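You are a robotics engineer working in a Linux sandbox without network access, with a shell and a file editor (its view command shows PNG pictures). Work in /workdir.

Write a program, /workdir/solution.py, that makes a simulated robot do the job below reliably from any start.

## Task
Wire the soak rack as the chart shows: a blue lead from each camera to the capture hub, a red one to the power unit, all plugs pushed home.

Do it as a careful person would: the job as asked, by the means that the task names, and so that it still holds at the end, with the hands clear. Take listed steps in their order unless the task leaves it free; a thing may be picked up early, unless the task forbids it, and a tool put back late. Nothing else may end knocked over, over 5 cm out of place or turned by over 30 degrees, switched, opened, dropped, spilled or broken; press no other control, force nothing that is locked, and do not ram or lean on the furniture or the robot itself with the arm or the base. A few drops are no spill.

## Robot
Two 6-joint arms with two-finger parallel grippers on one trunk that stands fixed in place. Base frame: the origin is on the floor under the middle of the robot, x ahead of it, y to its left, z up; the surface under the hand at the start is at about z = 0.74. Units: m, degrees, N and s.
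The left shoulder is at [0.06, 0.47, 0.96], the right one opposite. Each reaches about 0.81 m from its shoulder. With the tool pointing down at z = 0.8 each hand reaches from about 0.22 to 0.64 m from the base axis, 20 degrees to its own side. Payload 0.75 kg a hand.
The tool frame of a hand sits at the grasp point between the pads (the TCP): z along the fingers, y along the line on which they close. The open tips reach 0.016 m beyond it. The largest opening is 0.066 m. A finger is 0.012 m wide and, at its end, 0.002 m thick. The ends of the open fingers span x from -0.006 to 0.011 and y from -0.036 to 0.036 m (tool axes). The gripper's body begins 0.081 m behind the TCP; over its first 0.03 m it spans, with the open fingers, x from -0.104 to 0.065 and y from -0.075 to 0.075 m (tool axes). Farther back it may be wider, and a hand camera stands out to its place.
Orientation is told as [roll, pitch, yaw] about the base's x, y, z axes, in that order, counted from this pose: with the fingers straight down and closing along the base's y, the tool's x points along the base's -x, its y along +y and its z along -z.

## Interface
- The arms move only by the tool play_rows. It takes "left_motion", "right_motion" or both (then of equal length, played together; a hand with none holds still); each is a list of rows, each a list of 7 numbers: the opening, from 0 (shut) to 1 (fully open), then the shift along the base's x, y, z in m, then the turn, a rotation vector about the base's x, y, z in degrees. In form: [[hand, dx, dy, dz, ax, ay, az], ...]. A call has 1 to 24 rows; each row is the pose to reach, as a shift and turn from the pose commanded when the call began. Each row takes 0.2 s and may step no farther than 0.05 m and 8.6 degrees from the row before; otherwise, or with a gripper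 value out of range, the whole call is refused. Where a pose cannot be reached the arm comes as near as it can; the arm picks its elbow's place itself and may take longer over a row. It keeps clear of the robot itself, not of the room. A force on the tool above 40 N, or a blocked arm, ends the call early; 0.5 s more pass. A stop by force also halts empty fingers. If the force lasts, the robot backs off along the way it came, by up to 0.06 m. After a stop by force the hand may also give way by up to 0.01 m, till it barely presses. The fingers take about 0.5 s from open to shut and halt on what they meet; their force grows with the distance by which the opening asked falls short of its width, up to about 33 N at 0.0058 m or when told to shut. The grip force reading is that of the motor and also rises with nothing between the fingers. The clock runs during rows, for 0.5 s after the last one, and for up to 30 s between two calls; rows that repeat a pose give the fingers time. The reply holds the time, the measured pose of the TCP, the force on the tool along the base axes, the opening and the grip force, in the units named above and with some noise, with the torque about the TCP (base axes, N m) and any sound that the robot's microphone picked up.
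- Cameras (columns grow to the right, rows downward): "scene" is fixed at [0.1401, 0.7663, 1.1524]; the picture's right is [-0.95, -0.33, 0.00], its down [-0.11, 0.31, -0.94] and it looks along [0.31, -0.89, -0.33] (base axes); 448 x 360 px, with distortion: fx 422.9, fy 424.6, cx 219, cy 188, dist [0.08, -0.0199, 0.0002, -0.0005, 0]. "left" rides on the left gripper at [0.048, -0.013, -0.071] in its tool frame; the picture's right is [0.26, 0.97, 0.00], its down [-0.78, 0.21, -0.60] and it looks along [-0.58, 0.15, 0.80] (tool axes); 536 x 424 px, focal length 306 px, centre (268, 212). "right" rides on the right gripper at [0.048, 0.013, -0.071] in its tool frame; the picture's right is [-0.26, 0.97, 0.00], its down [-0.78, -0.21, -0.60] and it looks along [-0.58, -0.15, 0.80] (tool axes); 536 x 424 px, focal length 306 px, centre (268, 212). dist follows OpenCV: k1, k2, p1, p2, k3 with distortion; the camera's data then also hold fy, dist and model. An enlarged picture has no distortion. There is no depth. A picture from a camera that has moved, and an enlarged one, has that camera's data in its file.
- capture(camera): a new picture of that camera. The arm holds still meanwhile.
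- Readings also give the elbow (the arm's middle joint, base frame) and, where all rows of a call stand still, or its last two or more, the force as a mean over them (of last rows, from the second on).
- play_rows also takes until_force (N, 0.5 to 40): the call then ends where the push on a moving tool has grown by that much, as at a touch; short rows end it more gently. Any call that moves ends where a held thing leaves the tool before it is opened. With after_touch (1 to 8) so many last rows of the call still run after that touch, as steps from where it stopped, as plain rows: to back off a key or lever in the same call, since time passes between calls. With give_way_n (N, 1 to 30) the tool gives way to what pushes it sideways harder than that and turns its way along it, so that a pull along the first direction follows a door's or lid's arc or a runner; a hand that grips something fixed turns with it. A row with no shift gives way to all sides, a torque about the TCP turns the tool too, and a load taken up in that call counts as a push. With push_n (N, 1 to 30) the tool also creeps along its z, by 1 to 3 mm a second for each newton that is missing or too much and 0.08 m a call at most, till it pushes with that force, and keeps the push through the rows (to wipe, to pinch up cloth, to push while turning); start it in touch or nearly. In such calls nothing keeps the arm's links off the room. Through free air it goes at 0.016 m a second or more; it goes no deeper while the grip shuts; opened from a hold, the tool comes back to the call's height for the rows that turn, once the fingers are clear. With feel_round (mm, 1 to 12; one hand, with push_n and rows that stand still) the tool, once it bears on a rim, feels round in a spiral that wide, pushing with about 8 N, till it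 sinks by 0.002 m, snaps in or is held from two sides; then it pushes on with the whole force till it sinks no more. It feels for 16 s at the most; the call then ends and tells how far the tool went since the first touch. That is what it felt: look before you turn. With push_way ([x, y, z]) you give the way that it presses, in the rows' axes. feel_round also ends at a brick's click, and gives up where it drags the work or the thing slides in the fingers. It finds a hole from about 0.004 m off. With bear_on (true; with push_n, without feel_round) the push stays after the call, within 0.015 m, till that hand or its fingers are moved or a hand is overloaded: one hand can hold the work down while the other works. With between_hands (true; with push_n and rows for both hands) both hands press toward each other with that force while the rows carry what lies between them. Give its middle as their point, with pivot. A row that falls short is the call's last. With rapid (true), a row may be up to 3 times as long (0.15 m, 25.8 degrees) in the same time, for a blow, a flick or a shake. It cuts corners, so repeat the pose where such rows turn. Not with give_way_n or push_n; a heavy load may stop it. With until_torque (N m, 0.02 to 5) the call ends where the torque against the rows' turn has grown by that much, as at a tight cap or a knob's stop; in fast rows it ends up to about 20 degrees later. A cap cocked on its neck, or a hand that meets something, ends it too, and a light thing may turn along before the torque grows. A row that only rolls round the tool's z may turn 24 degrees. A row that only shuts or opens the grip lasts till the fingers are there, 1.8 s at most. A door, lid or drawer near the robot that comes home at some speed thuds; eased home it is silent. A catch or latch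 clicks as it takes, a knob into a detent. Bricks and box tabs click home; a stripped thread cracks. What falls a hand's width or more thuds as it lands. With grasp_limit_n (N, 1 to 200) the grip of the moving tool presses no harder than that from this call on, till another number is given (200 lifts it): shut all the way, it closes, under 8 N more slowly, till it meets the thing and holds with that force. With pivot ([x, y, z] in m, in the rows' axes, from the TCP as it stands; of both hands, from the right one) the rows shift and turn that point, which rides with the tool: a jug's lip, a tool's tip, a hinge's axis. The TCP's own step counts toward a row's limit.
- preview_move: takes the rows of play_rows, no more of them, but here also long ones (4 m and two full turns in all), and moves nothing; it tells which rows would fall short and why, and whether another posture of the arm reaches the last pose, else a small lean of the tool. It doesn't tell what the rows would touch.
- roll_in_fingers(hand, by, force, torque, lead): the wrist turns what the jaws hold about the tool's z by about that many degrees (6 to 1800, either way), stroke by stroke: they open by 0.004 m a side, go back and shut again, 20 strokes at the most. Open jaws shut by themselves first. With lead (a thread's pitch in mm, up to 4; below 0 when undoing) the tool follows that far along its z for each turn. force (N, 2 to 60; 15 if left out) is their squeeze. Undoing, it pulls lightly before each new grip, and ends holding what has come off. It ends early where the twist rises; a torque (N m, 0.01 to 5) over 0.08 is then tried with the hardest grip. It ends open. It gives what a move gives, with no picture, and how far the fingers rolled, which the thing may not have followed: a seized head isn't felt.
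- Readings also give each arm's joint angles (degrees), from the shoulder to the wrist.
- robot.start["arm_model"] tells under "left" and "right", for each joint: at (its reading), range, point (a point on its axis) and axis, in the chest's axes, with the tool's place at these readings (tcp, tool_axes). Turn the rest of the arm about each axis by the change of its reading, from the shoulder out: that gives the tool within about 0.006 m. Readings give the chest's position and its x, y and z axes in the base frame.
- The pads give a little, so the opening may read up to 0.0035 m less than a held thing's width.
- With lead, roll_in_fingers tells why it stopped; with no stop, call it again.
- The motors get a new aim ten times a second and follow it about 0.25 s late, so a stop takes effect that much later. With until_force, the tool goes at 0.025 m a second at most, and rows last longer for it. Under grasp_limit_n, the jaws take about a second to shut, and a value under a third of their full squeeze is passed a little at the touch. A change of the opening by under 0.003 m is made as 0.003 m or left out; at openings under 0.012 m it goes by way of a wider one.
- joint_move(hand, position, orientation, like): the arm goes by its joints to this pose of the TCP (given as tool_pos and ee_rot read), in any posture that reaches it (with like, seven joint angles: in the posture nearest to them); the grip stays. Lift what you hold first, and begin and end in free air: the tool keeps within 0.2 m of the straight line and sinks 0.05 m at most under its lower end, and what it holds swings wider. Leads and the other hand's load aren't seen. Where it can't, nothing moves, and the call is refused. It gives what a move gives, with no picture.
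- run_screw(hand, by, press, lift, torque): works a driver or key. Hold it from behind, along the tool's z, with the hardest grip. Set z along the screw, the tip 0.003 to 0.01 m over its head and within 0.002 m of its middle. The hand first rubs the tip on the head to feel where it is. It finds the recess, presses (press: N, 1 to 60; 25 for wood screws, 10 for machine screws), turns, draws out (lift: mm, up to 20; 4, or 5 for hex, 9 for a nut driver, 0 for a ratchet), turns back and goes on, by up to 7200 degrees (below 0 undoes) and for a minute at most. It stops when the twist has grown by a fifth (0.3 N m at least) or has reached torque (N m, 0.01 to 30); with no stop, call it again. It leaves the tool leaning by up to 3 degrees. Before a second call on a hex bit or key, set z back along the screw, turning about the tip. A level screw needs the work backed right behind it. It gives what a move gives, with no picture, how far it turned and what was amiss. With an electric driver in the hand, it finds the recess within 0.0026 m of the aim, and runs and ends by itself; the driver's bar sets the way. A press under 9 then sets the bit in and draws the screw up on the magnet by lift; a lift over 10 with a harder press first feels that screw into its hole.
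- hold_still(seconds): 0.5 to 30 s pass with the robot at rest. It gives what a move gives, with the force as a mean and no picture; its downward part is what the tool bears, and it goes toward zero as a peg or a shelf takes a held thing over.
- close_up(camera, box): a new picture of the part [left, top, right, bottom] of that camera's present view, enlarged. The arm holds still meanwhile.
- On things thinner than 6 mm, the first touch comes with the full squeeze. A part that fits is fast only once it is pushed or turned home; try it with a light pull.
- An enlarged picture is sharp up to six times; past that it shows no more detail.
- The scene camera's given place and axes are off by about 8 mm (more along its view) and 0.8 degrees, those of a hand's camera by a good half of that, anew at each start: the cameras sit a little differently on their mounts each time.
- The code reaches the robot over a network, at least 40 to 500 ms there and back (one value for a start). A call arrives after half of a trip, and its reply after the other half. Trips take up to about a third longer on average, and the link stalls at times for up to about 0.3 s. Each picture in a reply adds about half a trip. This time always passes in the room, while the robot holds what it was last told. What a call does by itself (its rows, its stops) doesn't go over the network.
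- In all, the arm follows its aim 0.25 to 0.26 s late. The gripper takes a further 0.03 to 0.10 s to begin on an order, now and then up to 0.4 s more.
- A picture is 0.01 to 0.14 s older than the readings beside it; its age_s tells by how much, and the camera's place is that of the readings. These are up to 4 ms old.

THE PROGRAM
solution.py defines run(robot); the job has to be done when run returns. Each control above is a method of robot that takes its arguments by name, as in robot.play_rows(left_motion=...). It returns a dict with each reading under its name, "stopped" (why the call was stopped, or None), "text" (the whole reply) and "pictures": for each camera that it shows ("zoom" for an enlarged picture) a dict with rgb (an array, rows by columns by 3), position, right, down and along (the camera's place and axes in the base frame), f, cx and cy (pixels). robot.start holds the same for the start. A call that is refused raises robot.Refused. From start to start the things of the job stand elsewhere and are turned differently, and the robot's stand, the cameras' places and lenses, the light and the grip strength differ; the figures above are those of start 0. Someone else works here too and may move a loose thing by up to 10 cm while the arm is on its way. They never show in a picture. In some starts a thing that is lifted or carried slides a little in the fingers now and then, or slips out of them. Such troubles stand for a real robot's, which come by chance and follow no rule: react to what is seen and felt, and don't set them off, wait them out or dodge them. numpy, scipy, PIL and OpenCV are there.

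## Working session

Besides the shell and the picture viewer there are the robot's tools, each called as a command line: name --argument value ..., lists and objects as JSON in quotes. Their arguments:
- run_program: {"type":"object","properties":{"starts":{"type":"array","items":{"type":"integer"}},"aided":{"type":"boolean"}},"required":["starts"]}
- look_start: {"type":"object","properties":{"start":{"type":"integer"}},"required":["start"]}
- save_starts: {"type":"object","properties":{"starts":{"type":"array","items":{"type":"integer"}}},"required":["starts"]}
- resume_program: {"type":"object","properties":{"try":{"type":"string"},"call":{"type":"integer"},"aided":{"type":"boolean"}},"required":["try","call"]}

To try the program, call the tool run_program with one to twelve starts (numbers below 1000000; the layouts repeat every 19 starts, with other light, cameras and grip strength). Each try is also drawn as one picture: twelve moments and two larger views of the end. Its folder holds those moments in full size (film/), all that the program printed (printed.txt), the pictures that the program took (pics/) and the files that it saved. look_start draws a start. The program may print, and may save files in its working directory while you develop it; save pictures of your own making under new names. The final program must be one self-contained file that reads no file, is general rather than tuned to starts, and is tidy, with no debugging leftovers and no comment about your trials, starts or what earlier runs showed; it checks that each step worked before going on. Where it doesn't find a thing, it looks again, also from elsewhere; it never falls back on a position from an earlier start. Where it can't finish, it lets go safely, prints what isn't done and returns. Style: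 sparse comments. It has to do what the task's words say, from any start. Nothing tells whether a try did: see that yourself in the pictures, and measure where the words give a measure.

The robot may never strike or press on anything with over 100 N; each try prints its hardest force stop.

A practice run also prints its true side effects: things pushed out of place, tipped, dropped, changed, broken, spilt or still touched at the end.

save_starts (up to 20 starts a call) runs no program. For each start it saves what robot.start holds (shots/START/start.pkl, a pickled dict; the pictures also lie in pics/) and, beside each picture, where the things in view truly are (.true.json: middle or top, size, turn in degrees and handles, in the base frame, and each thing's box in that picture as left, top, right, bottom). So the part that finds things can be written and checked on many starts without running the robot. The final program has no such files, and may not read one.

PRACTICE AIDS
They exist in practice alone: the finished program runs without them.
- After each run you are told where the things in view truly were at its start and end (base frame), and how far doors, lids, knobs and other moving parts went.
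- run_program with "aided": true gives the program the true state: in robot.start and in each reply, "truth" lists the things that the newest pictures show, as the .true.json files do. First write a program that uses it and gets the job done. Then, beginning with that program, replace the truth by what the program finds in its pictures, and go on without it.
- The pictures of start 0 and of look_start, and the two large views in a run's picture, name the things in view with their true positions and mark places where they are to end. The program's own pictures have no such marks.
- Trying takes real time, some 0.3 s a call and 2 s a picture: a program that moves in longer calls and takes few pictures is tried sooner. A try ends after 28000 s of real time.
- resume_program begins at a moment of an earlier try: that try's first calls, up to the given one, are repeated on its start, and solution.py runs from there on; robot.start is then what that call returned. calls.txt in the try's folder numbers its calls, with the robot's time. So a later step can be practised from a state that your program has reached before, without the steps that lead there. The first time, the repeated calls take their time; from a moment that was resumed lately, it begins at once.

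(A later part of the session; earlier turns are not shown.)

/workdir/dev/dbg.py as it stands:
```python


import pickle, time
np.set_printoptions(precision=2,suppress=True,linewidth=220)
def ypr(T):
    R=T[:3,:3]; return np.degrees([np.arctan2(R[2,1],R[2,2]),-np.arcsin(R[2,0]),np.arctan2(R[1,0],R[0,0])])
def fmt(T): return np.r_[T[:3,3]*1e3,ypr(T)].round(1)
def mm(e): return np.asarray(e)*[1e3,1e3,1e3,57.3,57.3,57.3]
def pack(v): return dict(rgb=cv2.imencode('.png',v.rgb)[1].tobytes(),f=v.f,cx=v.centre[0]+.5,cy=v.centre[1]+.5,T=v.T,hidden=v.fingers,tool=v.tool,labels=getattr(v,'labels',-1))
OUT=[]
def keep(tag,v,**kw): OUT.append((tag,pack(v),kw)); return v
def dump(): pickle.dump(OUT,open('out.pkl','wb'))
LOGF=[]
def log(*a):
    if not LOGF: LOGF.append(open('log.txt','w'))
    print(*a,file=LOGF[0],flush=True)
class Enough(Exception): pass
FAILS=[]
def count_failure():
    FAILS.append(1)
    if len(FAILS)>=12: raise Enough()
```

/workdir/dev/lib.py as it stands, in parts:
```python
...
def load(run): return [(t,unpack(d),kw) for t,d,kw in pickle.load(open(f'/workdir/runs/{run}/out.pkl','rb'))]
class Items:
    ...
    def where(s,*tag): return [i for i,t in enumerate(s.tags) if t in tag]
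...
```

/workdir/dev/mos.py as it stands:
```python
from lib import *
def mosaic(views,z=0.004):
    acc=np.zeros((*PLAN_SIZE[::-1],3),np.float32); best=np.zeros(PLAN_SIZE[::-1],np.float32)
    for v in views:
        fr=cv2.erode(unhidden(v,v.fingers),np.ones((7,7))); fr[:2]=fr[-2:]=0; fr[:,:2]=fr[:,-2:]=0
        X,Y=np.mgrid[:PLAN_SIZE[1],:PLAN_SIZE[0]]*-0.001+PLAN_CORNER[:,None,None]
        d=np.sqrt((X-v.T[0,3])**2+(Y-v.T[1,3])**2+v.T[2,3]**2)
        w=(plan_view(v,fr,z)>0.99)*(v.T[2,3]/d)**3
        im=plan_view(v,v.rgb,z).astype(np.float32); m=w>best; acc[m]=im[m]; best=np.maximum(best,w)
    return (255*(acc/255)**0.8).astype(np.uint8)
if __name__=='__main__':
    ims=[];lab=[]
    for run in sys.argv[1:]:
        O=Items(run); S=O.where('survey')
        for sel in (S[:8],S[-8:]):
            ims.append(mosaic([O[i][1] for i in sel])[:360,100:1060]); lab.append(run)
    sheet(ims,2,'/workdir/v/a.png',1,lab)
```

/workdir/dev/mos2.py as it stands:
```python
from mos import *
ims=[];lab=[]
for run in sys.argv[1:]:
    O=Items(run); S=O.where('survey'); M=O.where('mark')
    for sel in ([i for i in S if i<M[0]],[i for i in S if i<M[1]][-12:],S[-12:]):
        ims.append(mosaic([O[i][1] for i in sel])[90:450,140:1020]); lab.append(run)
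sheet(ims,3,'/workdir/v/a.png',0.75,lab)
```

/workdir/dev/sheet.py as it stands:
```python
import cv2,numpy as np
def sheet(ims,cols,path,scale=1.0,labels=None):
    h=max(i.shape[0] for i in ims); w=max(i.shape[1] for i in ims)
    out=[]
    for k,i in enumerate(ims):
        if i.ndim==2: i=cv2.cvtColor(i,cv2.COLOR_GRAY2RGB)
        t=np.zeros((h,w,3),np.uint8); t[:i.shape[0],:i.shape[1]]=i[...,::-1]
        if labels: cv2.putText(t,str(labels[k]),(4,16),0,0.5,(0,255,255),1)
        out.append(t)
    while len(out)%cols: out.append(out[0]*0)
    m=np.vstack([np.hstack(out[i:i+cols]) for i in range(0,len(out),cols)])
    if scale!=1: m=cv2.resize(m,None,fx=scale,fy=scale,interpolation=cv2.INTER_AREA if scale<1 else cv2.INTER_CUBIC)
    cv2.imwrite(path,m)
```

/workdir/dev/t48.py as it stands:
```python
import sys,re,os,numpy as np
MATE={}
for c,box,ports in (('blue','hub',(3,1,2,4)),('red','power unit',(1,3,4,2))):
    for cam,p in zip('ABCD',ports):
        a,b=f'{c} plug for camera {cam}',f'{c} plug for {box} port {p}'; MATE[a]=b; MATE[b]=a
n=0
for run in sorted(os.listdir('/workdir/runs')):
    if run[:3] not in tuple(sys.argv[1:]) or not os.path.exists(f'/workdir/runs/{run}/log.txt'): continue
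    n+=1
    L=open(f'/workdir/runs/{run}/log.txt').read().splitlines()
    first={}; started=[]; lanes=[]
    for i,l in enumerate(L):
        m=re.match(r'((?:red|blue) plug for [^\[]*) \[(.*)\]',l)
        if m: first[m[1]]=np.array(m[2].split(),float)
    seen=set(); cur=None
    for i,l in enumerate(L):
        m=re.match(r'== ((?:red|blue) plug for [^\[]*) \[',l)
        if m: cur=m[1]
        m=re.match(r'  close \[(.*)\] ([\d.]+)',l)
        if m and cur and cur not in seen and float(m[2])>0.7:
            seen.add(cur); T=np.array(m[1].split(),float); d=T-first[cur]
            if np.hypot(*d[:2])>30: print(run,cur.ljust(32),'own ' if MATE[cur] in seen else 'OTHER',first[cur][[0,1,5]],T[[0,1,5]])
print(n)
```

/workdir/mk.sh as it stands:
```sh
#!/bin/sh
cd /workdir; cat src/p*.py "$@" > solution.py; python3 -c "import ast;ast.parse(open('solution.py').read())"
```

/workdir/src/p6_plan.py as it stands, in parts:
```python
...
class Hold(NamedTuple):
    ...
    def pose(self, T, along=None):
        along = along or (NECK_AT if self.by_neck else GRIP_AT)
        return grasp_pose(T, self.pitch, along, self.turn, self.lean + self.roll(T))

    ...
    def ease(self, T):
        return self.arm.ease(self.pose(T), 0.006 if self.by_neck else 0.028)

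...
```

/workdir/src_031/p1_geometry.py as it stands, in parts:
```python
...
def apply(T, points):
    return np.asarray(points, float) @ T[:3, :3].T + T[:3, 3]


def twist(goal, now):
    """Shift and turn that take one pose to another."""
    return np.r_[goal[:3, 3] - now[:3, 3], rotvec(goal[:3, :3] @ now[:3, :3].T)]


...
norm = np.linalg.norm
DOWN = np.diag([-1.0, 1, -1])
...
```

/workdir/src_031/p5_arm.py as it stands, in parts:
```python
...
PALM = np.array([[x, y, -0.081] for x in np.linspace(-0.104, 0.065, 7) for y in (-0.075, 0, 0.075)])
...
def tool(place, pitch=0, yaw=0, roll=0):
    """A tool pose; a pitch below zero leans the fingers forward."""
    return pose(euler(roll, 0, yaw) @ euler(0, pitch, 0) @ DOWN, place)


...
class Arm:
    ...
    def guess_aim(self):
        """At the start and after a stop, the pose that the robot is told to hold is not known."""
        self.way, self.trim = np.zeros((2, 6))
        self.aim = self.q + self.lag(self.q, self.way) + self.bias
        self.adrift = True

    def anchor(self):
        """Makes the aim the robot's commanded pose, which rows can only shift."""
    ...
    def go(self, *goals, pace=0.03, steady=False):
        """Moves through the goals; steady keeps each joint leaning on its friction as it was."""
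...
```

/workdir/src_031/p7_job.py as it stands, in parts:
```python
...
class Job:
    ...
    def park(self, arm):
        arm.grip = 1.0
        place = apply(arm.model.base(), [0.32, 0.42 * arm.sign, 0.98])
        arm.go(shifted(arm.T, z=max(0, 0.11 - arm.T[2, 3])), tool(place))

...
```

```bash
cd /workdir/dev && cat > t50.py <<'EOF'
from lib import *
import re,collections
R=pickle.load(open('/workdir/runs/034_start0/prev.pkl','rb'))
rows=[]
for side,g,q,(T,ax,pts),t in R:
    bad='short' in t; s=1 if side=='left' else -1
    seg=np.linspace(pts[2],pts[4],30); d=norm(seg[:,:2],axis=1); k=d.argmin()
    rows.append((d[k],bad,seg[k]*[1,s,1],pts[4]*[1,s,1],re.findall(r'short by ([\d.]+)',t)))
rows.sort(key=lambda r:r[0])
for r in rows[:60]: print(round(r[0],3),r[1],r[2].round(3).tolist(),r[3].round(3).tolist(),r[4])
print([round(r[0],3) for r in rows if r[1]])
EOF
python3 t50.py
```

```text
0.107 True [0.107, 0.011, 0.945] [0.116, -0.077, 0.892] ['0.036']
0.11 False [0.109, 0.012, 1.08] [0.118, -0.068, 1.059] []
0.125 True [0.124, 0.013, 0.998] [0.139, -0.092, 0.957] ['0.031']
0.126 True [0.125, 0.015, 0.924] [0.127, -0.0, 0.91] ['0.028']
0.13 True [0.128, 0.02, 0.969] [0.141, -0.068, 0.917] ['0.041']
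0.13 True [0.128, 0.022, 0.992] [0.142, -0.069, 0.944] ['0.009']
0.132 True [0.131, 0.02, 0.961] [0.15, -0.104, 0.914] ['0.013']
0.136 False [0.135, 0.019, 1.045] [0.151, -0.079, 1.014] []
0.139 True [0.137, 0.022, 0.948] [0.156, -0.086, 0.891] ['0.007']
0.152 False [0.149, 0.033, 0.962] [0.16, -0.022, 0.916] []
0.154 False [0.15, 0.035, 1.06] [0.167, -0.05, 1.026] []
0.156 False [0.152, 0.036, 0.97] [0.18, -0.097, 0.919] []
0.157 False [0.152, 0.036, 1.096] [0.176, -0.075, 1.081] []
0.157 False [0.154, 0.032, 1.088] [0.162, -0.006, 1.073] []
0.158 False [0.154, 0.035, 1.048] [0.184, -0.106, 1.038] []
0.16 False [0.156, 0.034, 0.979] [0.175, -0.052, 0.924] []
0.16 False [0.156, 0.038, 1.021] [0.171, -0.032, 0.98] []
0.161 False [0.157, 0.033, 0.992] [0.184, -0.09, 0.946] []
0.161 False [0.158, 0.032, 0.955] [0.182, -0.074, 0.894] []
0.162 False [0.159, 0.031, 1.106] [0.179, -0.059, 1.091] []
0.162 False [0.158, 0.038, 0.974] [0.175, -0.036, 0.919] []
0.163 False [0.159, 0.035, 0.976] [0.189, -0.099, 0.93] []
0.163 True [0.159, 0.037, 0.95] [0.168, 0.0, 0.915] ['0.019']
0.164 False [0.159, 0.039, 0.96] [0.171, -0.015, 0.913] []
0.164 False [0.16, 0.033, 0.972] [0.185, -0.075, 0.916] []
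0.164 False [0.161, 0.033, 0.968] [0.189, -0.087, 0.915] []
0.166 False [0.162, 0.038, 1.043] [0.17, 0.004, 1.022] []
0.167 False [0.162, 0.038, 0.965] [0.184, -0.056, 0.904] []
0.167 False [0.163, 0.036, 1.007] [0.187, -0.063, 0.958] []
0.167 False [0.163, 0.04, 1.092] [0.194, -0.09, 1.093] []
0.168 False [0.164, 0.037, 1.114] [0.175, -0.011, 1.099] []
0.168 False [0.161, 0.048, 1.07] [0.161, 0.048, 1.07] []
0.169 False [0.165, 0.036, 1.024] [0.199, -0.104, 1.003] []
0.172 False [0.168, 0.038, 1.044] [0.191, -0.056, 1.006] []
0.173 False [0.168, 0.04, 0.987] [0.184, -0.026, 0.939] []
0.176 False [0.169, 0.048, 1.041] [0.178, 0.014, 1.019] []
0.176 False [0.17, 0.048, 1.024] [0.174, 0.032, 1.012] []
0.177 False [0.17, 0.047, 1.108] [0.199, -0.062, 1.094] []
0.177 False [0.172, 0.043, 0.969] [0.191, -0.03, 0.913] []
0.178 False [0.158, 0.082, 0.987] [0.158, 0.082, 0.987] []
0.181 True [0.174, 0.048, 0.952] [0.186, 0.004, 0.909] ['0.031']
0.181 True [0.175, 0.045, 0.94] [0.179, 0.031, 0.925] ['0.036']
0.182 False [0.176, 0.044, 1.023] [0.203, -0.056, 0.976] []
0.182 False [0.174, 0.051, 1.012] [0.181, 0.027, 0.994] []
0.182 False [0.175, 0.051, 1.125] [0.183, 0.022, 1.116] []
0.183 False [0.166, 0.076, 1.114] [0.166, 0.076, 1.114] []
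0.184 False [0.144, 0.114, 1.077] [0.144, 0.114, 1.077] []
0.184 False [0.178, 0.047, 1.047] [0.19, 0.004, 1.021] []
0.185 False [0.177, 0.051, 0.901] [0.179, 0.045, 0.893] []
0.186 False [0.179, 0.051, 0.927] [0.181, 0.044, 0.919] []
0.188 False [0.179, 0.056, 1.033] [0.221, -0.09, 1.002] []
0.188 False [0.18, 0.054, 1.083] [0.183, 0.045, 1.078] []
0.189 False [0.177, 0.066, 1.022] [0.177, 0.066, 1.022] []
0.189 False [0.181, 0.054, 1.029] [0.188, 0.029, 1.012] []
0.19 False [0.174, 0.077, 0.917] [0.174, 0.077, 0.917] []
0.19 False [0.182, 0.055, 0.947] [0.192, 0.02, 0.91] []
0.19 False [0.183, 0.052, 1.064] [0.22, -0.075, 1.038] []
0.191 False [0.182, 0.056, 0.988] [0.191, 0.025, 0.961] []
0.191 False [0.17, 0.086, 0.909] [0.17, 0.086, 0.909] []
0.191 False [0.184, 0.051, 0.987] [0.211, -0.041, 0.927] []
[np.float64(0.107), np.float64(0.125), np.float64(0.126), np.float64(0.13), np.float64(0.13), np.float64(0.132), np.float64(0.139), np.float64(0.163), np.float64(0.181), np.float64(0.181), np.float64(0.3), np.float64(0.33), np.float64(0.522)]
```

```bash
cd /workdir && cat > dev/exp6.py <<'EOF'

def run(robot):
    job=Job(robot)
    for arm in job.arms: job.park(arm)
    arm=job.arms[0]
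    arm.model.bench=pose(None,[-0.52,0.01,-0.74])
    def show(tag,g):
        print(tag,'off',mm(twist(g,arm.T)),'q-aim',np.degrees(arm.q-arm.aim),'q',np.degrees(arm.q),'t',arm.reply['time'])
        print('   ',[l for l in arm.reply['text'].splitlines() if not l.startswith(('left_','right_','time','chest'))], arm.reply['stopped'])
    home=tool([-0.055,0.205,0.09],0,-10,-15)
    for tag,g in (('a',tool([-0.2,0.02,0.08],0,-150,-15)),('b',tool([-0.215,-0.045,0.15],-6,0,0)),('c',tool([-.206,-.0086,.06],-30,-11,28)),('d',tool([-.27,-.1,.06],-42,40,0))):
        try:
            arm.go(home); show('home',home)
            print(tag,arm.ease(g))
            arm.go(g); show(tag,g)
            arm.go(g); show(tag,g)
        except Failed as e: print(e)
    arm.go(home); show('home',home)
EOF
./mk.sh dev/dbg.py dev/exp6.py; sed -n 505,535p runs/032_start70/calls.txt
```

```text
505 842.6 s play_rows
506 842.7 s capture
507 851.8 s play_rows
508 851.9 s capture
509 852.1 s close_up
510 853.8 s play_rows
511 855.2 s play_rows
512 857.3 s play_rows
513 858.5 s play_rows
514 859.9 s play_rows
515 861.1 s play_rows
516 863.6 s play_rows
517 863.7 s capture
518 869.3 s play_rows
519 872.2 s play_rows
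520 874.0 s play_rows
521 876.6 s play_rows
522 879.1 s play_rows
523 880.5 s play_rows
524 882.9 s play_rows
525 884.4 s play_rows
526 890.0 s play_rows
527 892.8 s play_rows
528 898.0 s play_rows
529 898.2 s capture
530 898.6 s close_up
531 905.0 s play_rows
532 910.5 s play_rows
533 910.6 s capture
534 912.4 s play_rows
535 912.5 s capture
```

run_program --starts '[70]'

```text
start 70: the program ran to its end; ended at 52 s after 17 calls; force stops 0; side effects: none; picture: runs/035_start70/film.png
truly, at the start (base frame, m): data lead middle [0.336, 0.365, 0.742]; data plug middle [0.449, 0.388, 0.745], turned -87.0 degrees; data plug middle [0.451, 0.34, 0.745], turned -93.0 degrees; data lead middle [0.363, 0.289, 0.742]; data plug middle [0.474, 0.26, 0.745], turned -115.0 degrees; data plug middle [0.456, 0.216, 0.745], turned -117.0 degrees; data lead middle [0.273, 0.048, 0.742]; data plug middle [0.382, 0.089, 0.745], turned -82.0 degrees; data plug middle [0.389, 0.041, 0.745], turned -82.0 degrees; data lead middle [0.349, 0.026, 0.743]; data plug middle [0.461, 0.044, 0.745], turned -92.0 degrees; data plug middle [0.46, -0.004, 0.745], turned -92.0 degrees; power lead middle [0.364, -0.051, 0.742]; power plug middle [0.48, -0.042, 0.746], turned -98.0 degrees; power plug middle [0.474, -0.09, 0.746], turned -98.0 degrees; power lead middle [0.355, -0.125, 0.742]
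truly, at the end (base frame, m): data lead middle [0.336, 0.365, 0.742]; data plug middle [0.449, 0.388, 0.745], turned -87.0 degrees; data lead middle [0.363, 0.289, 0.742]; data plug middle [0.474, 0.26, 0.745], turned -115.0 degrees; data plug middle [0.456, 0.216, 0.745], turned -117.0 degrees; data lead middle [0.273, 0.048, 0.742]; data plug middle [0.382, 0.089, 0.745], turned -82.0 degrees; data plug middle [0.389, 0.041, 0.745], turned -82.0 degrees; data lead middle [0.349, 0.026, 0.743]; data plug middle [0.461, 0.044, 0.745], turned -92.0 degrees; data plug middle [0.46, -0.004, 0.745], turned -92.0 degrees; power lead middle [0.364, -0.051, 0.742]; power plug middle [0.48, -0.042, 0.746], turned -98.0 degrees; power plug middle [0.474, -0.09, 0.746], turned -98.0 degrees; power lead middle [0.355, -0.125, 0.742]; power plug middle [0.47, -0.139, 0.746], turned -109.0 degrees
home off [-3.8   1.4  -9.4   0.42  1.25  0.1 ] q-aim [-0.05  0.07  1.26 -0.43 -0.29  0.25] q [28.45 32.28 87.62 17.14 55.26  8.91] t 12.8
    ["left joints allow a turn about the tool's z of: [180.0, -160.0]"] None
a 11.5679919911035
a off [-3.7   4.4  -8.1   1.68  1.09 -0.2 ] q-aim [-0.15  0.08  1.67  0.06 -0.97  0.36] q [ 60.42  56.73  43.22  -0.01  93.05 -89.42] t 21.2
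    ["left joints allow a turn about the tool's z of: [80.0, -260.0]"] None
a off [-2.    3.4  -6.9   1.13  0.65  0.1 ] q-aim [-0.1   0.06  1.21 -0.29 -0.65  0.19] q [ 60.5   57.07  42.9    0.04  93.73 -89.65] t 22.5
    ["left joints allow a turn about the tool's z of: [80.0, -260.0]"] None
home off [-1.6   3.5  -4.3   0.38  0.44  0.  ] q-aim [ 0.29  1.9   0.12 -0.12  0.14  0.01] q [28.66 33.02 87.42 17.5  55.42  9.09] t 30.8
    ["left joints allow a turn about the tool's z of: [180.0, -160.0]"] None
b 10.567542323241828
b off [-1.2   1.2  -9.4   1.19  0.3  -0.17] q-aim [-0.17 -0.14  1.87  0.34 -0.78 -0.1 ] q [66.74 50.17 41.43 -5.31 84.87 67.25] t 34.8
    ["left joints allow a turn about the tool's z of: [240.0, -100.0]"] None
b off [-1.5   1.2  -6.5   0.7   0.2   0.07] q-aim [-0.23  0.15  1.08  0.33 -0.32  0.08] q [66.75 50.86 40.66 -5.39 85.42 66.95] t 36.0
    ["left joints allow a turn about the tool's z of: [240.0, -100.0]"] None
home off [-2.8   2.3  -5.1   0.3   0.56  0.4 ] q-aim [ 0.14  0.4   0.65 -0.22 -0.02  0.05] q [28.5  33.03 87.19 17.35 55.68  8.66] t 40.3
    ["left joints allow a turn about the tool's z of: [180.0, -160.0]"] None
c 10.899283693902783
c off [-0.1   3.7  -4.3   1.14 -0.22 -0.11] q-aim [-0.11  0.44  0.78  0.65 -0.2   0.26] q [ 75.59  58.77  51.87 -38.68  81.88  67.38] t 44.8
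    ["left joints allow a turn about the tool's z of: [110.0, -100.0]"] None
c off [-0.5   0.4  -1.1   0.16 -0.19  0.24] q-aim [-0.16  0.36  0.43  0.5  -0.36 -0.02] q [ 75.56  58.85  52.58 -39.03  81.83  67.07] t 46.0
    ["left joints allow a turn about the tool's z of: [110.0, -100.0]"] None
home off [-1.1   1.5  -4.1   0.17  0.38  0.4 ] q-aim [ 0.17  0.22  0.86 -0.19 -0.08  0.05] q [28.53 32.93 87.58 17.32 55.61  8.68] t 50.4
    ["left joints allow a turn about the tool's z of: [180.0, -160.0]"] None
d -90
a pose is out of the left arm's reach
home off [-0.9   0.6  -0.7   0.1  -0.02 -0.5 ] q-aim [ 0.11  0.4   0.05 -0.09  0.14  0.2 ] q [28.43 33.25 87.75 17.45 55.32  9.36] t 51.7
    ["left joints allow a turn about the tool's z of: [180.0, -160.0]"] None
```

```bash
cd /workdir/dev && cat > t50.py <<'EOF'
from lib import *
import re,collections
R=pickle.load(open('/workdir/runs/034_start0/prev.pkl','rb'))
B=[]
for side,g,q,(T,ax,pts),t in R:
    if 'short' in t:
        print(side,fmt(g@pose(DOWN)).round(0),np.degrees(q).round(0),re.findall(r'short by (.*?);',t), 'palm', apply(T,PALM)[:,0].min().round(3))
        if side=='left': B.append(g.tolist())
open('bad.py','w').write('BAD='+repr(B)+'\n')
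EOF
python3 t50.py; cd ..; cat > dev/exp6.py <<'EOF'

def run(robot):
    job=Job(robot)
    for arm in job.arms: job.park(arm)
    arm=job.arms[0]
    arm.model.bench=pose(None,[-0.525,0,-0.74])
    def show(tag,g):
        print(tag,'off',mm(twist(g,arm.T)),'q-aim',np.degrees(arm.q-arm.aim),'t',arm.reply['time'])
        print('   ',[l for l in arm.reply['text'].splitlines() if not l.startswith(('left_','right_','time','chest','left joints allow'))], arm.reply['stopped'])
    home=tool([-0.12,0.12,0.15])
    for k,g in enumerate(BAD):
        g=np.array(g); g[2,3]=max(g[2,3],0.06)
        try:
            arm.go(home); show('home',home)
            arm.go(g); show(k,g)
            arm.go(home); show('home',home)
            arm.guess_aim(); arm.anchor(); show('anch',home)
        except Failed as e: print(e)
EOF
./mk.sh dev/dbg.py dev/bad.py dev/exp6.py
```

```text
left [-261.  -98.   20.  -43.  -26.   57.] [ 84.  62.  59. -57.  60. 162.] ['0.036 m and 8.0 degrees'] palm 0.138
left [-220. -113.   20.   43.  -26.  -75.] [ 80.  66.  51. -57.  58.  45.] ['0.007 m and 2.0 degrees'] palm 0.182
left [-251.  -26.   60.   20.  -40.  -11.] [ 81.  55.  63. -45.  76.  94.] ['0.009 m and 2.0 degrees'] palm 0.169
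left [-263.  -96.   20.   31.  -24.  -69.] [ 81.  58.  63. -46.  53.  45.] ['0.041 m and 8.0 degrees'] palm 0.137
left [-248. -111.   20.  -31.  -26.   52.] [ 81.  68.  43. -43.  67. 142.] ['0.013 m and 3.0 degrees'] palm 0.15
left [-257.   76.   20.   38.    8.  -63.] [ 77.  48.  85. -38.  70.  32.] ['0.019 m and 9.0 degrees'] palm 0.143
left [-263.  -78.   60.   38.   -3.  -80.] [ 82.  59.  52. -40.  73.  17.] ['0.031 m and 9.0 degrees'] palm 0.143
left [-262. -104.   20.   40.  -14. -128.] [ 75.  48.  85. -63.  15.   9.] ['0.031 m and 10.0 degrees'] palm 0.117
left [-261.  330.   20.   28.    2.  -51.] [ 56.  20. 143. -54.  35.  54.] ['0.011 m and 2.0 degrees'] palm 0.143
right [-268.   51.   20.  -17.  -30.   78.] [ 75.  43.  93. -52.  20.  47.] ['0.036 m and 9.0 degrees'] palm 0.146
right [-269.  -30.   20.  -19.  -38.   16.] [ 82.  47.  87. -49.  61. 103.] ['0.028 m and 6.0 degrees'] palm 0.149
right [-263. -449.   60.    0.  -35.   50.] [ -28.    3.  163.   83.   34. -157.] ['0.007 m and 1.0 degrees'] palm 0.14
right [-269. -262.   20.  -15.  -13.   20.] [ 61.  20. 137. -42.  31.  80.] ['0.012 m and 1.0 degrees'] palm 0.152
```

run_program --starts '[0]'

```text
start 0: the program ran to its end; ended at 135 s after 43 calls; force stops 0; side effects: none; picture: runs/036_start0/film.png
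truly, at the start (base frame, m): data lead middle [0.278, 0.262, 0.742]; data plug middle [0.39, 0.294, 0.745], turned -85.0 degrees; data plug middle [0.393, 0.246, 0.745], turned -86.0 degrees; data lead middle [0.304, 0.198, 0.743]; data plug middle [0.42, 0.201, 0.745], turned -100.0 degrees; data plug middle [0.412, 0.154, 0.745], turned -101.0 degrees; data lead middle [0.298, 0.092, 0.742]; data plug middle [0.414, 0.105, 0.745], turned -96.0 degrees; data plug middle [0.409, 0.057, 0.745], turned -96.0 degrees; data lead middle [0.352, -0.014, 0.742]; data plug middle [0.464, 0.018, 0.745], turned -86.0 degrees; data plug middle [0.467, -0.03, 0.745], turned -86.0 degrees; power lead middle [0.311, -0.1, 0.742]; power plug middle [0.426, -0.081, 0.746], turned -92.0 degrees; power plug middle [0.424, -0.128, 0.746], turned -92.0 degrees; power lead middle [0.289, -0.199, 0.742]
truly, at the end (base frame, m): data lead middle [0.278, 0.262, 0.742]; data plug middle [0.39, 0.294, 0.745], turned -85.0 degrees; data plug middle [0.393, 0.246, 0.745], turned -86.0 degrees; data lead middle [0.304, 0.198, 0.743]; data plug middle [0.42, 0.201, 0.745], turned -100.0 degrees; data plug middle [0.412, 0.154, 0.745], turned -101.0 degrees; data lead middle [0.298, 0.092, 0.742]; data plug middle [0.414, 0.105, 0.745], turned -96.0 degrees; data plug middle [0.409, 0.057, 0.745], turned -96.0 degrees; data lead middle [0.352, -0.014, 0.742]; data plug middle [0.464, 0.018, 0.745], turned -86.0 degrees; data plug middle [0.467, -0.03, 0.745], turned -86.0 degrees; power lead middle [0.311, -0.1, 0.742]; power plug middle [0.426, -0.081, 0.746], turned -92.0 degrees; power plug middle [0.424, -0.128, 0.746], turned -92.0 degrees; power lead middle [0.289, -0.199, 0.742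]
 -1.29] t 76.3
    [] None
anch off [ 0.6   5.   -4.   -0.59  0.71  2.  ] q-aim [-0.01  0.99  0.78  0.16  0.29 -0.31] t 77.5
    [] None
home off [ 1.2  5.5  0.1 -0.1  0.8  0.5] q-aim [ 0.1   1.91  0.09 -0.11  0.03 -0.24] t 79.1
    [] None
5 off [-7.57  2.17 -9.1   4.13 -0.63 -4.3 ] q-aim [-2.62 -1.31 -0.31  3.19 -0.35  1.62] t 83.7
    ["left hand out of reach, approached as far as the arm can: row 18 (row 18: the arm would meet the robot's body; short by 0.007 m and 3.0 degrees)"] None
home off [-8.8   1.7  -6.1   2.83 -0.59 -4.52] q-aim [-2.41  1.42  0.19  3.26 -0.24  1.6 ] t 89.0
    [] None
anch off [-4.8   6.8  -7.3   2.2   0.16 -3.2 ] q-aim [ 0.02  0.81  0.42  0.04  0.1  -0.05] t 90.1
    [] None
home off [ 2.6   5.1  -3.1  -0.59  0.91  1.2 ] q-aim [-0.13  0.78 -0.34  0.16  0.17  0.23] t 91.7
    [] None
6 off [ -8.04 -18.17 -11.5    3.3   -2.62  -7.25] q-aim [-3.15 -3.93  5.96  4.49 -0.43  5.39] t 96.5
    ["left hand out of reach, approached as far as the arm can: row 19 (row 19: the arm would meet the robot's body; short by 0.011 m and 3.0 degrees)"] None
home off [-13.1  -16.7   -4.8    2.28  -2.87  -6.95] q-aim [-5.17  0.81  0.39  4.9   0.84  1.59] t 102.0
    [] None
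anch off [ -7.5  -10.3   -4.6    1.59  -2.03  -5.13] q-aim [-0.03  0.52  0.9   0.31  0.03  0.08] t 103.2
    [] None
home off [ 4.3   5.5   3.3  -1.08  1.02  2.19] q-aim [-0.12  0.29  0.38  0.05  0.09  0.08] t 105.0
    [] None
7 off [ -6.14 -21.78 -10.4    0.15  -4.8  -12.12] q-aim [-1.43 -2.9   2.97  5.52  6.55  8.2 ] t 112.5
    ["left hand out of reach, approached as far as the arm can: row 3 (row 3: the arm would meet the robot's body; short by 0.01 m and 5.0 degrees)"] None
home off [-14.9  -18.1   -7.5   -0.28  -5.06 -11.76] q-aim [-5.6   1.39 -2.84  5.02  6.42  6.82] t 120.7
    [] None
anch off [-10.   -10.5   -7.3   -1.11  -3.51  -9.66] q-aim [0.03 0.57 0.82 0.09 0.15 0.5 ] t 121.9
    [] None
home off [ 4.    8.    4.2  -1.17  1.53  2.58] q-aim [-0.    1.92  0.12 -0.06  0.15  0.53] t 124.4
    [] None
8 off [-2.35 12.25  2.2   0.27 -0.33  2.42] q-aim [-0.82  1.19 -1.76  1.94  0.63 -1.21] t 128.6
    ["left hand out of reach, approached as far as the arm can: row 16 (row 16: the arm would meet the robot's body; short by 0.008 m and 2.0 degrees)"] None
home off [-0.7  12.4  -0.   -0.09  1.    1.  ] q-aim [-0.22  1.43 -1.33  0.74  0.64  0.6 ] t 133.2
    [] None
anch off [ 3.3  18.   -0.4  -0.85  2.12  2.78] q-aim [-0.07  0.99  0.34  0.23  0.35  0.32] t 134.3
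    [] None
```

```bash
cd /workdir/dev && cat > t51.py <<'EOF'
from lib import *
R=pickle.load(open('/workdir/runs/034_start0/prev.pkl','rb'))
A=np.array([(apply(T,PALM)[:,0].min(),pts[4][0],pts[4][2],'short' in t) for side,g,q,(T,ax,pts),t in R])
bad=A[:,3]>0
print(A[bad].round(3))
for a,b in ((0.155,0.16),(0.16,0.16),(0.17,0.17),(0.18,0.18)):
    ex=(A[:,0]<a)|(A[:,1]<b); print(a,b,(ex&bad).sum(),bad.sum(),(ex&~bad).sum())
print(np.sort(A[~bad,0])[:20].round(3))
EOF
python3 t51.py; grep -n "^==\|moved\|FAILED" ../runs/032_start70/log.txt | head -40 | cut -c1-200; python3 mos2.py 032_start70 032_start61
```

```text
[[0.14 0.12 0.89 1.  ]
 [0.18 0.16 0.89 1.  ]
 [0.17 0.14 0.94 1.  ]
 [0.14 0.14 0.92 1.  ]
 [0.15 0.15 0.91 1.  ]
 [0.14 0.17 0.92 1.  ]
 [0.14 0.14 0.96 1.  ]
 [0.12 0.19 0.91 1.  ]
 [0.14 0.2  0.94 1.  ]
 [0.15 0.18 0.93 1.  ]
 [0.15 0.13 0.91 1.  ]
 [0.14 0.19 0.96 1.  ]
 [0.15 0.2  0.95 1.  ]]
0.155 0.16 13 13 29
0.16 0.16 13 13 31
0.17 0.17 13 13 69
0.18 0.18 13 13 110
[0.12 0.13 0.13 0.13 0.14 0.14 0.14 0.14 0.14 0.14 0.14 0.14 0.14 0.14 0.15 0.15 0.15 0.15 0.15 0.15]
5:== tidy blue plug [-64.3 219.6   4.7   1.2   0.5 -27. ] [-170.  237.    5.    0.   -0.    0.] t 119.5 pic 13
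13:== tidy blue plug [-45.4 264.4   4.3   1.3  -0.  -24.9] [-170.  283.    5.    0.   -0.    0.] t 160.4 pic 16
21:== tidy red plug [ -63.8 -178.8    5.7    0.1    0.4  -18.3] [-170. -163.    6.    0.   -0.    0.] t 197.0 pic 20
29:== tidy red plug [ -48.7 -133.4    5.4   -0.4    0.1  -18.6] [-170. -117.    6.    0.   -0.    0.] t 229.9 pic 23
37:== tidy red plug [-44.4 -81.4   5.6   0.2   0.5  -7.7] [-170.  -73.    6.    0.   -0.    0.] t 265.4 pic 27
45:== tidy red plug [-38.1 -33.9   5.4  -0.4   0.3  -7.7] [-170.  -27.    6.    0.   -0.    0.] t 294.5 pic 30
53:== tidy red plug [ -87.6 -226.8    5.6   -0.1    0.6   -4.9] [-170. -207.    6.    0.   -0.    0.] t 326.6 pic 34
61:== tidy red plug [ -92.1 -274.7    5.    -0.6    0.4   -6. ] [-170. -253.    6.    0.   -0.    0.] t 359.4 pic 37
69:== tidy blue plug [-56.8  53.9   4.7   1.    0.3  -1.7] [-170.   63.    5.    0.   -0.    0.] t 393.4 pic 41
77:== tidy blue plug [-58.2   6.4   4.4   2.2   0.7  -1. ] [-170.   17.    5.    0.   -0.    0.] t 429.6 pic 44
85:== tidy blue plug [-136.7  100.7    4.7    0.8    0.3    8.3] [-170.  153.    5.    0.   -0.    0.] t 464.3 pic 48
93:== tidy blue plug [-129.1   52.3    4.6    2.3    0.1    7.6] [-170.  107.    5.    0.   -0.    0.] t 492.7 pic 51
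117:== blue plug for camera D [-169.4   15.6    4.9   -0.1    0.5    5.2] t 565.2 pic 68
140:== blue plug for hub port 4 [-166.2   65.2    4.     4.2    0.5   11.8] t 619.2 pic 73
164:== red plug for camera A [-168.1  -29.2    5.2   -0.1    0.4   -7.1] t 675.5 pic 78
188:== red plug for power unit port 1 [-164.4  -76.1    4.8   -0.2    0.7  -10.5] t 726.5 pic 83
211:== blue plug for camera C [-166.8  108.2    4.2    2.8    0.6   40.7] t 782.0 pic 88
214:  moved blue plug for camera C [-166.8  108.2    4.2    2.8    0.6   40.7] [-121.3  217.3    5.     0.    -0.   175.1] 0.79
223:== blue plug for camera C [-187.9   22.     5.     0.    -0.    30. ] t 884.4 pic 106
224:  moved blue plug for camera C [-187.9   22.     5.     0.    -0.    30. ] [-215.     0.5    5.     0.    -0.   168.8] 0.8
232:  FAILED the fingers came down on something
233:== blue plug for camera C [-213.9    0.1    7.8  -38.1   -0.4  169.1] t 939.6 pic 109
240:  FAILED a pose is out of the left arm's reach
241:== blue plug for camera C [-212.3   -0.8   13.3    5.4   -3.4  171. ] t 968.4 pic 112
242:  FAILED a pose is out of the left arm's reach
243:== blue plug for camera C [-212.3   -0.8   13.3    5.4   -3.4  171. ] t 969.6 pic 112
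244:  FAILED a pose is out of the left arm's reach
245:== blue plug for camera C [-212.3   -0.8   13.3    5.4   -3.4  171. ] t 970.9 pic 112
246:  FAILED a pose is out of the left arm's reach
247:== blue plug for hub port 2 [-174.8  175.8    4.9   -0.2    0.    65.3] t 972.1 pic 112
248:  FAILED a pose is out of the left arm's reach
249:== blue plug for hub port 2 [-174.8  175.8    4.9   -0.2    0.    65.3] t 973.4 pic 112
250:  FAILED a pose is out of the left arm's reach
251:== blue plug for hub port 2 [-174.8  175.8    4.9   -0.2    0.    65.3] t 974.7 pic 112
252:  FAILED a pose is out of the left arm's reach
253:== blue plug for hub port 2 [-174.8  175.8    4.9   -0.2    0.    65.3] t 976.0 pic 112
254:  FAILED a pose is out of the left arm's reach
255:== blue plug for hub port 2 [-174.8  175.8    4.9   -0.2    0.    65.3] t 977.2 pic 112
256:  FAILED a pose is out of the left arm's reach
257:== blue plug for hub port 2 [-174.8  175.8    4.9   -0.2    0.    65.3] t 978.5 pic 112
```

View /workdir/v/a.png

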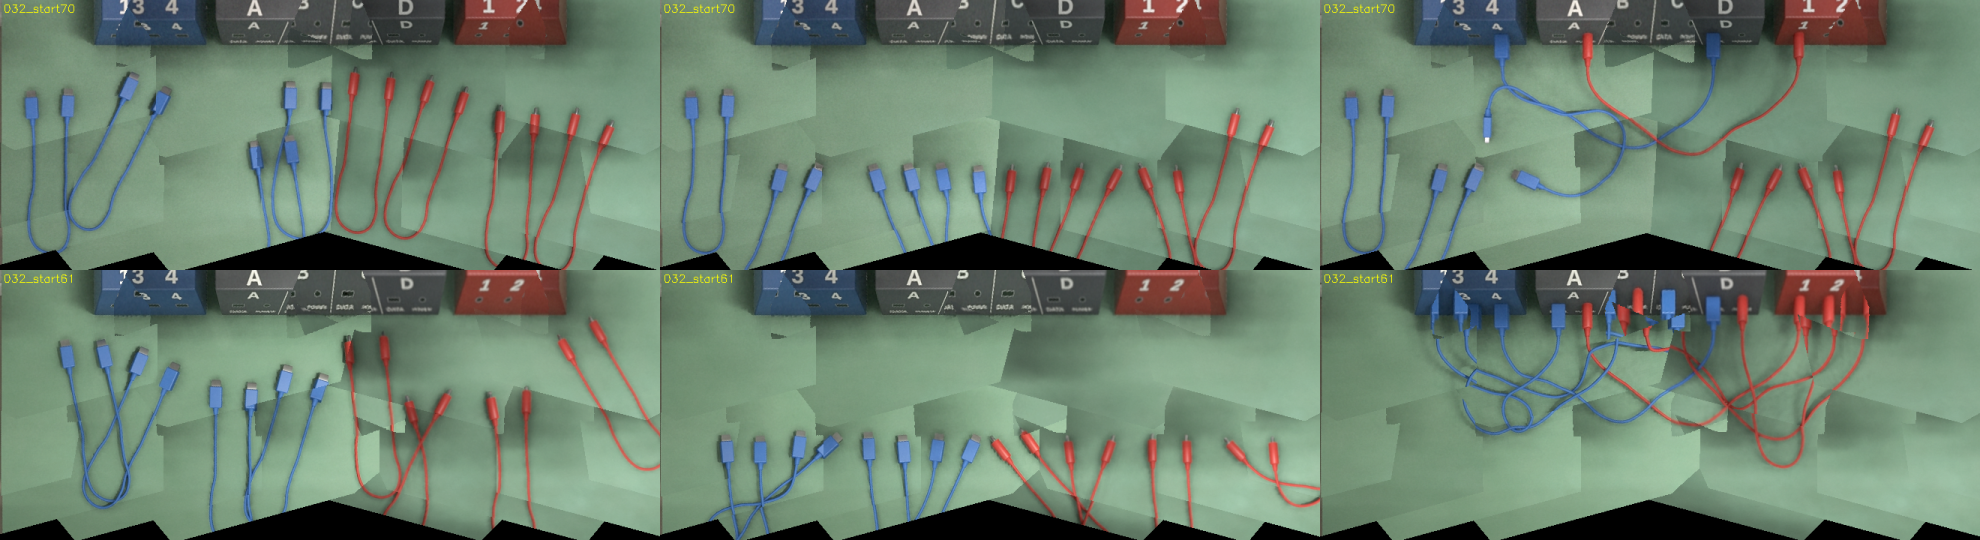

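```bash
cd /workdir/dev && grep -n "^== [br]\|moved\|FAILED\|relay\|  close" ../runs/032_start61/log.txt | sed -n 17,80p | cut -c1-200; python3 t48.py 031 032 | tail -45
```

```text
69:  closed 0.0106
71:  close [-110.5 -212.6    4.9    1.    -1.5   10.9] 0.98 True
77:  closed 0.0106
79:  close [-103.7 -261.8    4.7    0.4   -0.4   -1.2] 0.98 True
85:  closed 0.0106
87:  close [ -34.3 -308.6    5.5   -2.1   -0.9   30.1] 0.98 True
93:  closed 0.0106
95:  close [ -10.4 -350.2    5.4   -3.    -0.2   30. ] 0.99 True
101:  closed 0.0105
103:  close [-72.3 208.5   3.6   1.    1.4 -23.8] 0.99 True
109:  closed 0.0148
111:  close [-52.3 251.3   3.6   0.6   1.5 -22.2] 0.99 True
117:  closed 0.0148
119:  close [-43.7 352.    5.3   2.4  -0.9   3.5] 0.97 True
125:  closed 0.0149
127:  moved blue plug [-53.8 300.9   4.   -7.9   0.3   0.9] [-81.4 305.1   4.2   0.1   0.   -5.3] 1.0
128:  close [-81.4 305.3   4.8   1.3   0.4  -5.1] 1.0 True
134:  closed 0.0148
151:== red plug for power unit port 3 [-169.1 -161.6    5.6    0.3   -0.2  -19.3] t 675.0 pic 82
152:  close [-168.9 -162.1    4.6   -3.    -1.5  -19.1] 0.98 True
158:  closed 0.0105
174:== red plug for camera B [-169.7 -104.     5.1    0.6    0.3    7.1] t 727.2 pic 87
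175:  close [-166.7  -96.     5.4    3.9   -0.3   69.9] 0.99 True
178:  relay right -20 0 0 False [-127.3 -110.9    6.     0.    -0.   -25. ]
182:  closed 0.0105
183:== red plug for camera B [-127.3 -110.9    6.     0.    -0.   -25. ] t 785.2 pic 90
184:  close [-123.  -102.5    6.1    1.5   -2.3    9.7] 0.99 True
190:  closed 0.0105
207:== red plug for power unit port 1 [-158.2  -44.5    5.6   -0.     0.3   34.9] t 844.0 pic 95
208:  close [-158.3  -44.8    5.9    1.1   -0.    34.8] 0.99 True
214:  closed 0.0106
230:== red plug for camera A [-168.6   -5.3    5.5    0.3    0.4   37.6] t 902.1 pic 100
231:  close [-170.9   -1.7    5.2   -3.1   -0.2   53.7] 0.99 True
237:  closed 0.0106
253:== blue plug for camera D [-168.8   20.9    4.5    0.8    0.2  -23.8] t 958.7 pic 105
254:  close [-168.8   20.8    3.5    1.2    0.7  -23.9] 0.99 True
260:  closed 0.0148
277:== blue plug for hub port 4 [-167.4   68.6    4.6    0.8   -0.1   -9.4] t 1011.0 pic 110
278:  close [-164.3   66.6    3.8    1.1   -0.6  -21.7] 0.98 True
284:  closed 0.0148
300:== red plug for camera C [-167.6 -216.1    6.    -0.    -0.4    6.8] t 1062.4 pic 115
301:  close [-167.2 -215.8    5.1    2.1   -0.8    6.8] 0.99 True
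307:  closed 0.0106
322:== red plug for power unit port 4 [-168.9 -262.2    5.1   -0.6    0.1    2.5] t 1116.5 pic 120
323:  close [-171.9 -280.2    4.4    4.2    0.1  -67.8] 0.99 True
329:  closed 0.0106
345:== blue plug for camera C [-171.5  115.1    4.3    2.6    0.7   31.4] t 1174.4 pic 125
347:  close [-171.5  115.1    4.3    2.6    0.7   31.4] 0.0 False
348:  moved blue plug for camera C [-171.5  115.1    4.3    2.6    0.7   31.4] [-78.9 234.1   4.9  -0.3   0.3 119.2] 0.95
349:  close [-81.  236.7   6.8  26.8  21.1 106.2] 0.94 True
355:  closed 0.0149
357:  FAILED it could not be made out in the fingers
358:== blue plug for camera C [-156.  -15.    5.    0.   -0.    0.] t 1286.7 pic 143
359:  close [-159.7  -21.2    7.8   30.9    3.5  -16.6] 0.94 True
365:  closed 0.015
381:== blue plug for hub port 2 [-162.3  167.9    4.6   -2.5    0.2   29.3] t 1339.0 pic 148
382:  close [-172.4  188.9    4.3   -1.2    0.1   83.9] 1.0 True
388:  closed 0.0148
404:== blue plug for camera B [-166.7  206.8    4.6    0.8   -0.4  -47.7] t 1393.5 pic 153
405:  close [-166.6  206.8    4.1   -0.     0.4  -47.5] 1.0 True
411:  closed 0.0148
429:== blue plug for hub port 1 [-162.6  254.2    4.1    3.8   -0.3   -7.8] t 1449.3 pic 159
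430:  moved blue plug for hub port 1 [-162.6  254.2    4.1    3.8   -0.3   -7.8] [-164.   309.7    4.1   -2.1    1.    66.2] 0.94
431:  close [-164.   309.5    4.    -0.1    2.2   66.2] 0.98 True
031_start44 blue plug for camera C           own  [-168.5  128.3    1.3] [-112.6  146.2   73.9]
031_start44 red plug for camera A            own  [-158.6  -29.5  -28.4] [-135.9  -68.3 -105.3]
031_start45 blue plug for camera A           OTHER [-169.   311.5   12. ] [-139.3  240.3   72.2]
031_start46 red plug for power unit port 1   own  [-163.8  -64.7   -3.9] [-123.5  -58.9  -42.4]
031_start46 red plug for camera D            OTHER [-167.6 -309.9   -9.4] [-144.8 -246.8  -75.9]
031_start47 blue plug for camera D           own  [-159.2   34.6    8.3] [-68.7  34.7 -13.4]
031_start47 red plug for power unit port 1   OTHER [-165.7  -84.9    1.4] [-235.9  -49.4 -120.5]
031_start47 red plug for camera A            own  [-169.1  -36.6   -5.3] [-167.4  -79.3  146.7]
031_start48 blue plug for camera C           own  [-167.4  114.4  -17.6] [-138.7   71.4  -20.4]
031_start48 blue plug for hub port 1         OTHER [-171.7  263.3   29.1] [-127.1  172.6   82. ]
031_start48 blue plug for camera B           own  [-167.   209.     3.5] [-144.3  186.4   94.7]
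031_start49 red plug for power unit port 1   OTHER [-170.3  -75.2  -43.5] [-146.   -55.2  -85.7]
031_start49 blue plug for camera B           own  [-155.1  219.4   24.1] [-112.7  143.6    2.5]
031_start50 red plug for camera D            OTHER [-169.2 -316.8   -3.3] [-130.7 -242.   -61.4]
031_start51 blue plug for camera C           own  [-163.7  111.7   17.1] [-116.6  218.3  170.9]
031_start55 blue plug for camera B           own  [-168.   220.9   17.4] [-142.2  297.6   32.6]
032_start57 red plug for power unit port 4   own  [-155.  -255.5   23.5] [-114.2 -269.4    4.4]
032_start57 red plug for camera D            OTHER [ -92.  -326.4    3.6] [ -83.3 -357.   -73. ]
032_start59 blue plug for camera C           OTHER [-169.8   94.9    0.7] [-84.8 235.2 106.9]
032_start59 red plug for camera D            OTHER [ -83.7 -341.   -16.3] [-116.  -232.8   40.2]
032_start59 red plug for power unit port 2   own  [ -81.3 -389.4  -19. ] [-134.8 -359.4  -91.1]
032_start60 blue plug for camera C           OTHER [-168.4  135.6   -1.3] [-114.6   60.    -7.5]
032_start60 red plug for camera B            OTHER [-170.   -96.8   -2.5] [-108.7 -230.7 -120.8]
032_start61 blue plug for camera C           OTHER [-169.   117.1    4.4] [-81.  236.7 106.2]
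032_start61 blue plug for hub port 1         own  [-162.5  253.7   -8.7] [-164.   309.5   66.2]
032_start61 red plug for power unit port 2   own  [-170.6 -376.8    5.2] [ -80.9 -305.8  -56.8]
032_start61 blue plug for hub port 3         own  [-168.4  352.4    4. ] [-117.6  240.   127.5]
032_start66 blue plug for camera D           own  [-158.7   34.5   10.9] [-77.8  35.7  -7.3]
032_start66 red plug for power unit port 1   own  [-166.3  -83.1    2.6] [-239.4  -52.3 -125.7]
032_start69 blue plug for hub port 1         own  [-162.5  278.6  -18. ] [-135.   295.3   24.4]
032_start69 red plug for camera D            OTHER [-170.8 -316.9   -2.9] [ -67.4 -344.7  -92.1]
032_start70 blue plug for camera C           OTHER [-166.8  109.2   15.5] [-119.5  215.6  170.1]
24
```

```bash
cd /workdir/dev && grep -n "^== [br]\|moved\|FAILED\|relay\|  close " ../runs/032_start61/log.txt | sed -n 44,90p | cut -c1-200; python3 - <<'EOF'
from mos import *
O=Items('032_start61'); S=O.where('survey'); print(S)
g=[i for i in S if 125<i<140]
ims=[mosaic([O[i][1] for i in g])[90:480,140:700]]
for i in (153,159,164,165,166,167,168,169,170):
    if O.tags[i]=='over': ims.append(mosaic([O[i][1]])[90:480,140:700]); print(i)
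sheet(ims,3,'/workdir/v/a.png',1,[str(k) for k in range(len(ims))])
EOF
```

```text
359:  close [-159.7  -21.2    7.8   30.9    3.5  -16.6] 0.94 True
381:== blue plug for hub port 2 [-162.3  167.9    4.6   -2.5    0.2   29.3] t 1339.0 pic 148
382:  close [-172.4  188.9    4.3   -1.2    0.1   83.9] 1.0 True
404:== blue plug for camera B [-166.7  206.8    4.6    0.8   -0.4  -47.7] t 1393.5 pic 153
405:  close [-166.6  206.8    4.1   -0.     0.4  -47.5] 1.0 True
429:== blue plug for hub port 1 [-162.6  254.2    4.1    3.8   -0.3   -7.8] t 1449.3 pic 159
430:  moved blue plug for hub port 1 [-162.6  254.2    4.1    3.8   -0.3   -7.8] [-164.   309.7    4.1   -2.1    1.    66.2] 0.94
431:  close [-164.   309.5    4.    -0.1    2.2   66.2] 0.98 True
453:== red plug for camera D [-171.2 -317.8    5.5    0.4    0.7   42.9] t 1501.5 pic 164
454:  close [-171.2 -318.     4.8    1.8    0.1   42.7] 0.98 True
476:== red plug for power unit port 2 [-170.7 -377.1    5.2   -0.2    0.5    6. ] t 1553.7 pic 169
478:  close [-170.7 -377.1    5.2   -0.2    0.5    6. ] 0.0 False
479:  moved blue plug for hub port 3 [-168.4  352.5    4.7    1.1    0.4    3.9] [-111.2  242.6    4.6    0.4    0.4  -23.7] 1.0
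480:  moved red plug for power unit port 2 [-170.7 -377.1    5.2   -0.2    0.5    6. ] [ -81.1 -305.4    5.7   -0.    -0.3  -56.7] 1.0
481:  close [ -80.9 -305.8    5.3   -1.3   -1.2  -56.8] 0.98 True
503:== blue plug for camera A [-192.3  310.4    4.8   -0.9    0.1   79. ] t 1659.3 pic 188
504:  close [-192.1  310.3    4.4    0.2    2.4   78.5] 0.99 True
528:== blue plug for hub port 3 [-111.2  243.     4.8    0.7    0.2  -23.5] t 1720.8 pic 194
529:  moved blue plug for hub port 3 [-111.2  243.     4.8    0.7    0.2  -23.5] [-116.9  239.1    4.7   -2.     0.6  128.7] 0.87
530:  close [-117.6  240.     7.4  -10.6    9.   127.5] 0.96 True
533:  relay left -20 0 0 True [-111.  270.    5.    0.   -0.    0.]
538:== blue plug for hub port 3 [-111.  270.    5.    0.   -0.    0.] t 1768.0 pic 198
539:  close [-111.8  271.     6.   -15.6    3.7  -19.7] 0.98 True
[0, 1, 2, 3, 4, 5, 6, 7, 8, 9, 10, 11, 69, 70, 71, 72, 73, 74, 75, 76, 77, 78, 79, 80, 127, 128, 129, 130, 131, 132, 133, 134, 135, 136, 137, 138, 171, 172, 173, 174, 175, 176, 177, 178, 179, 180, 181, 182, 220, 221, 222, 223, 224, 225, 226, 227, 228, 229, 230, 231]
153
159
164
169
```

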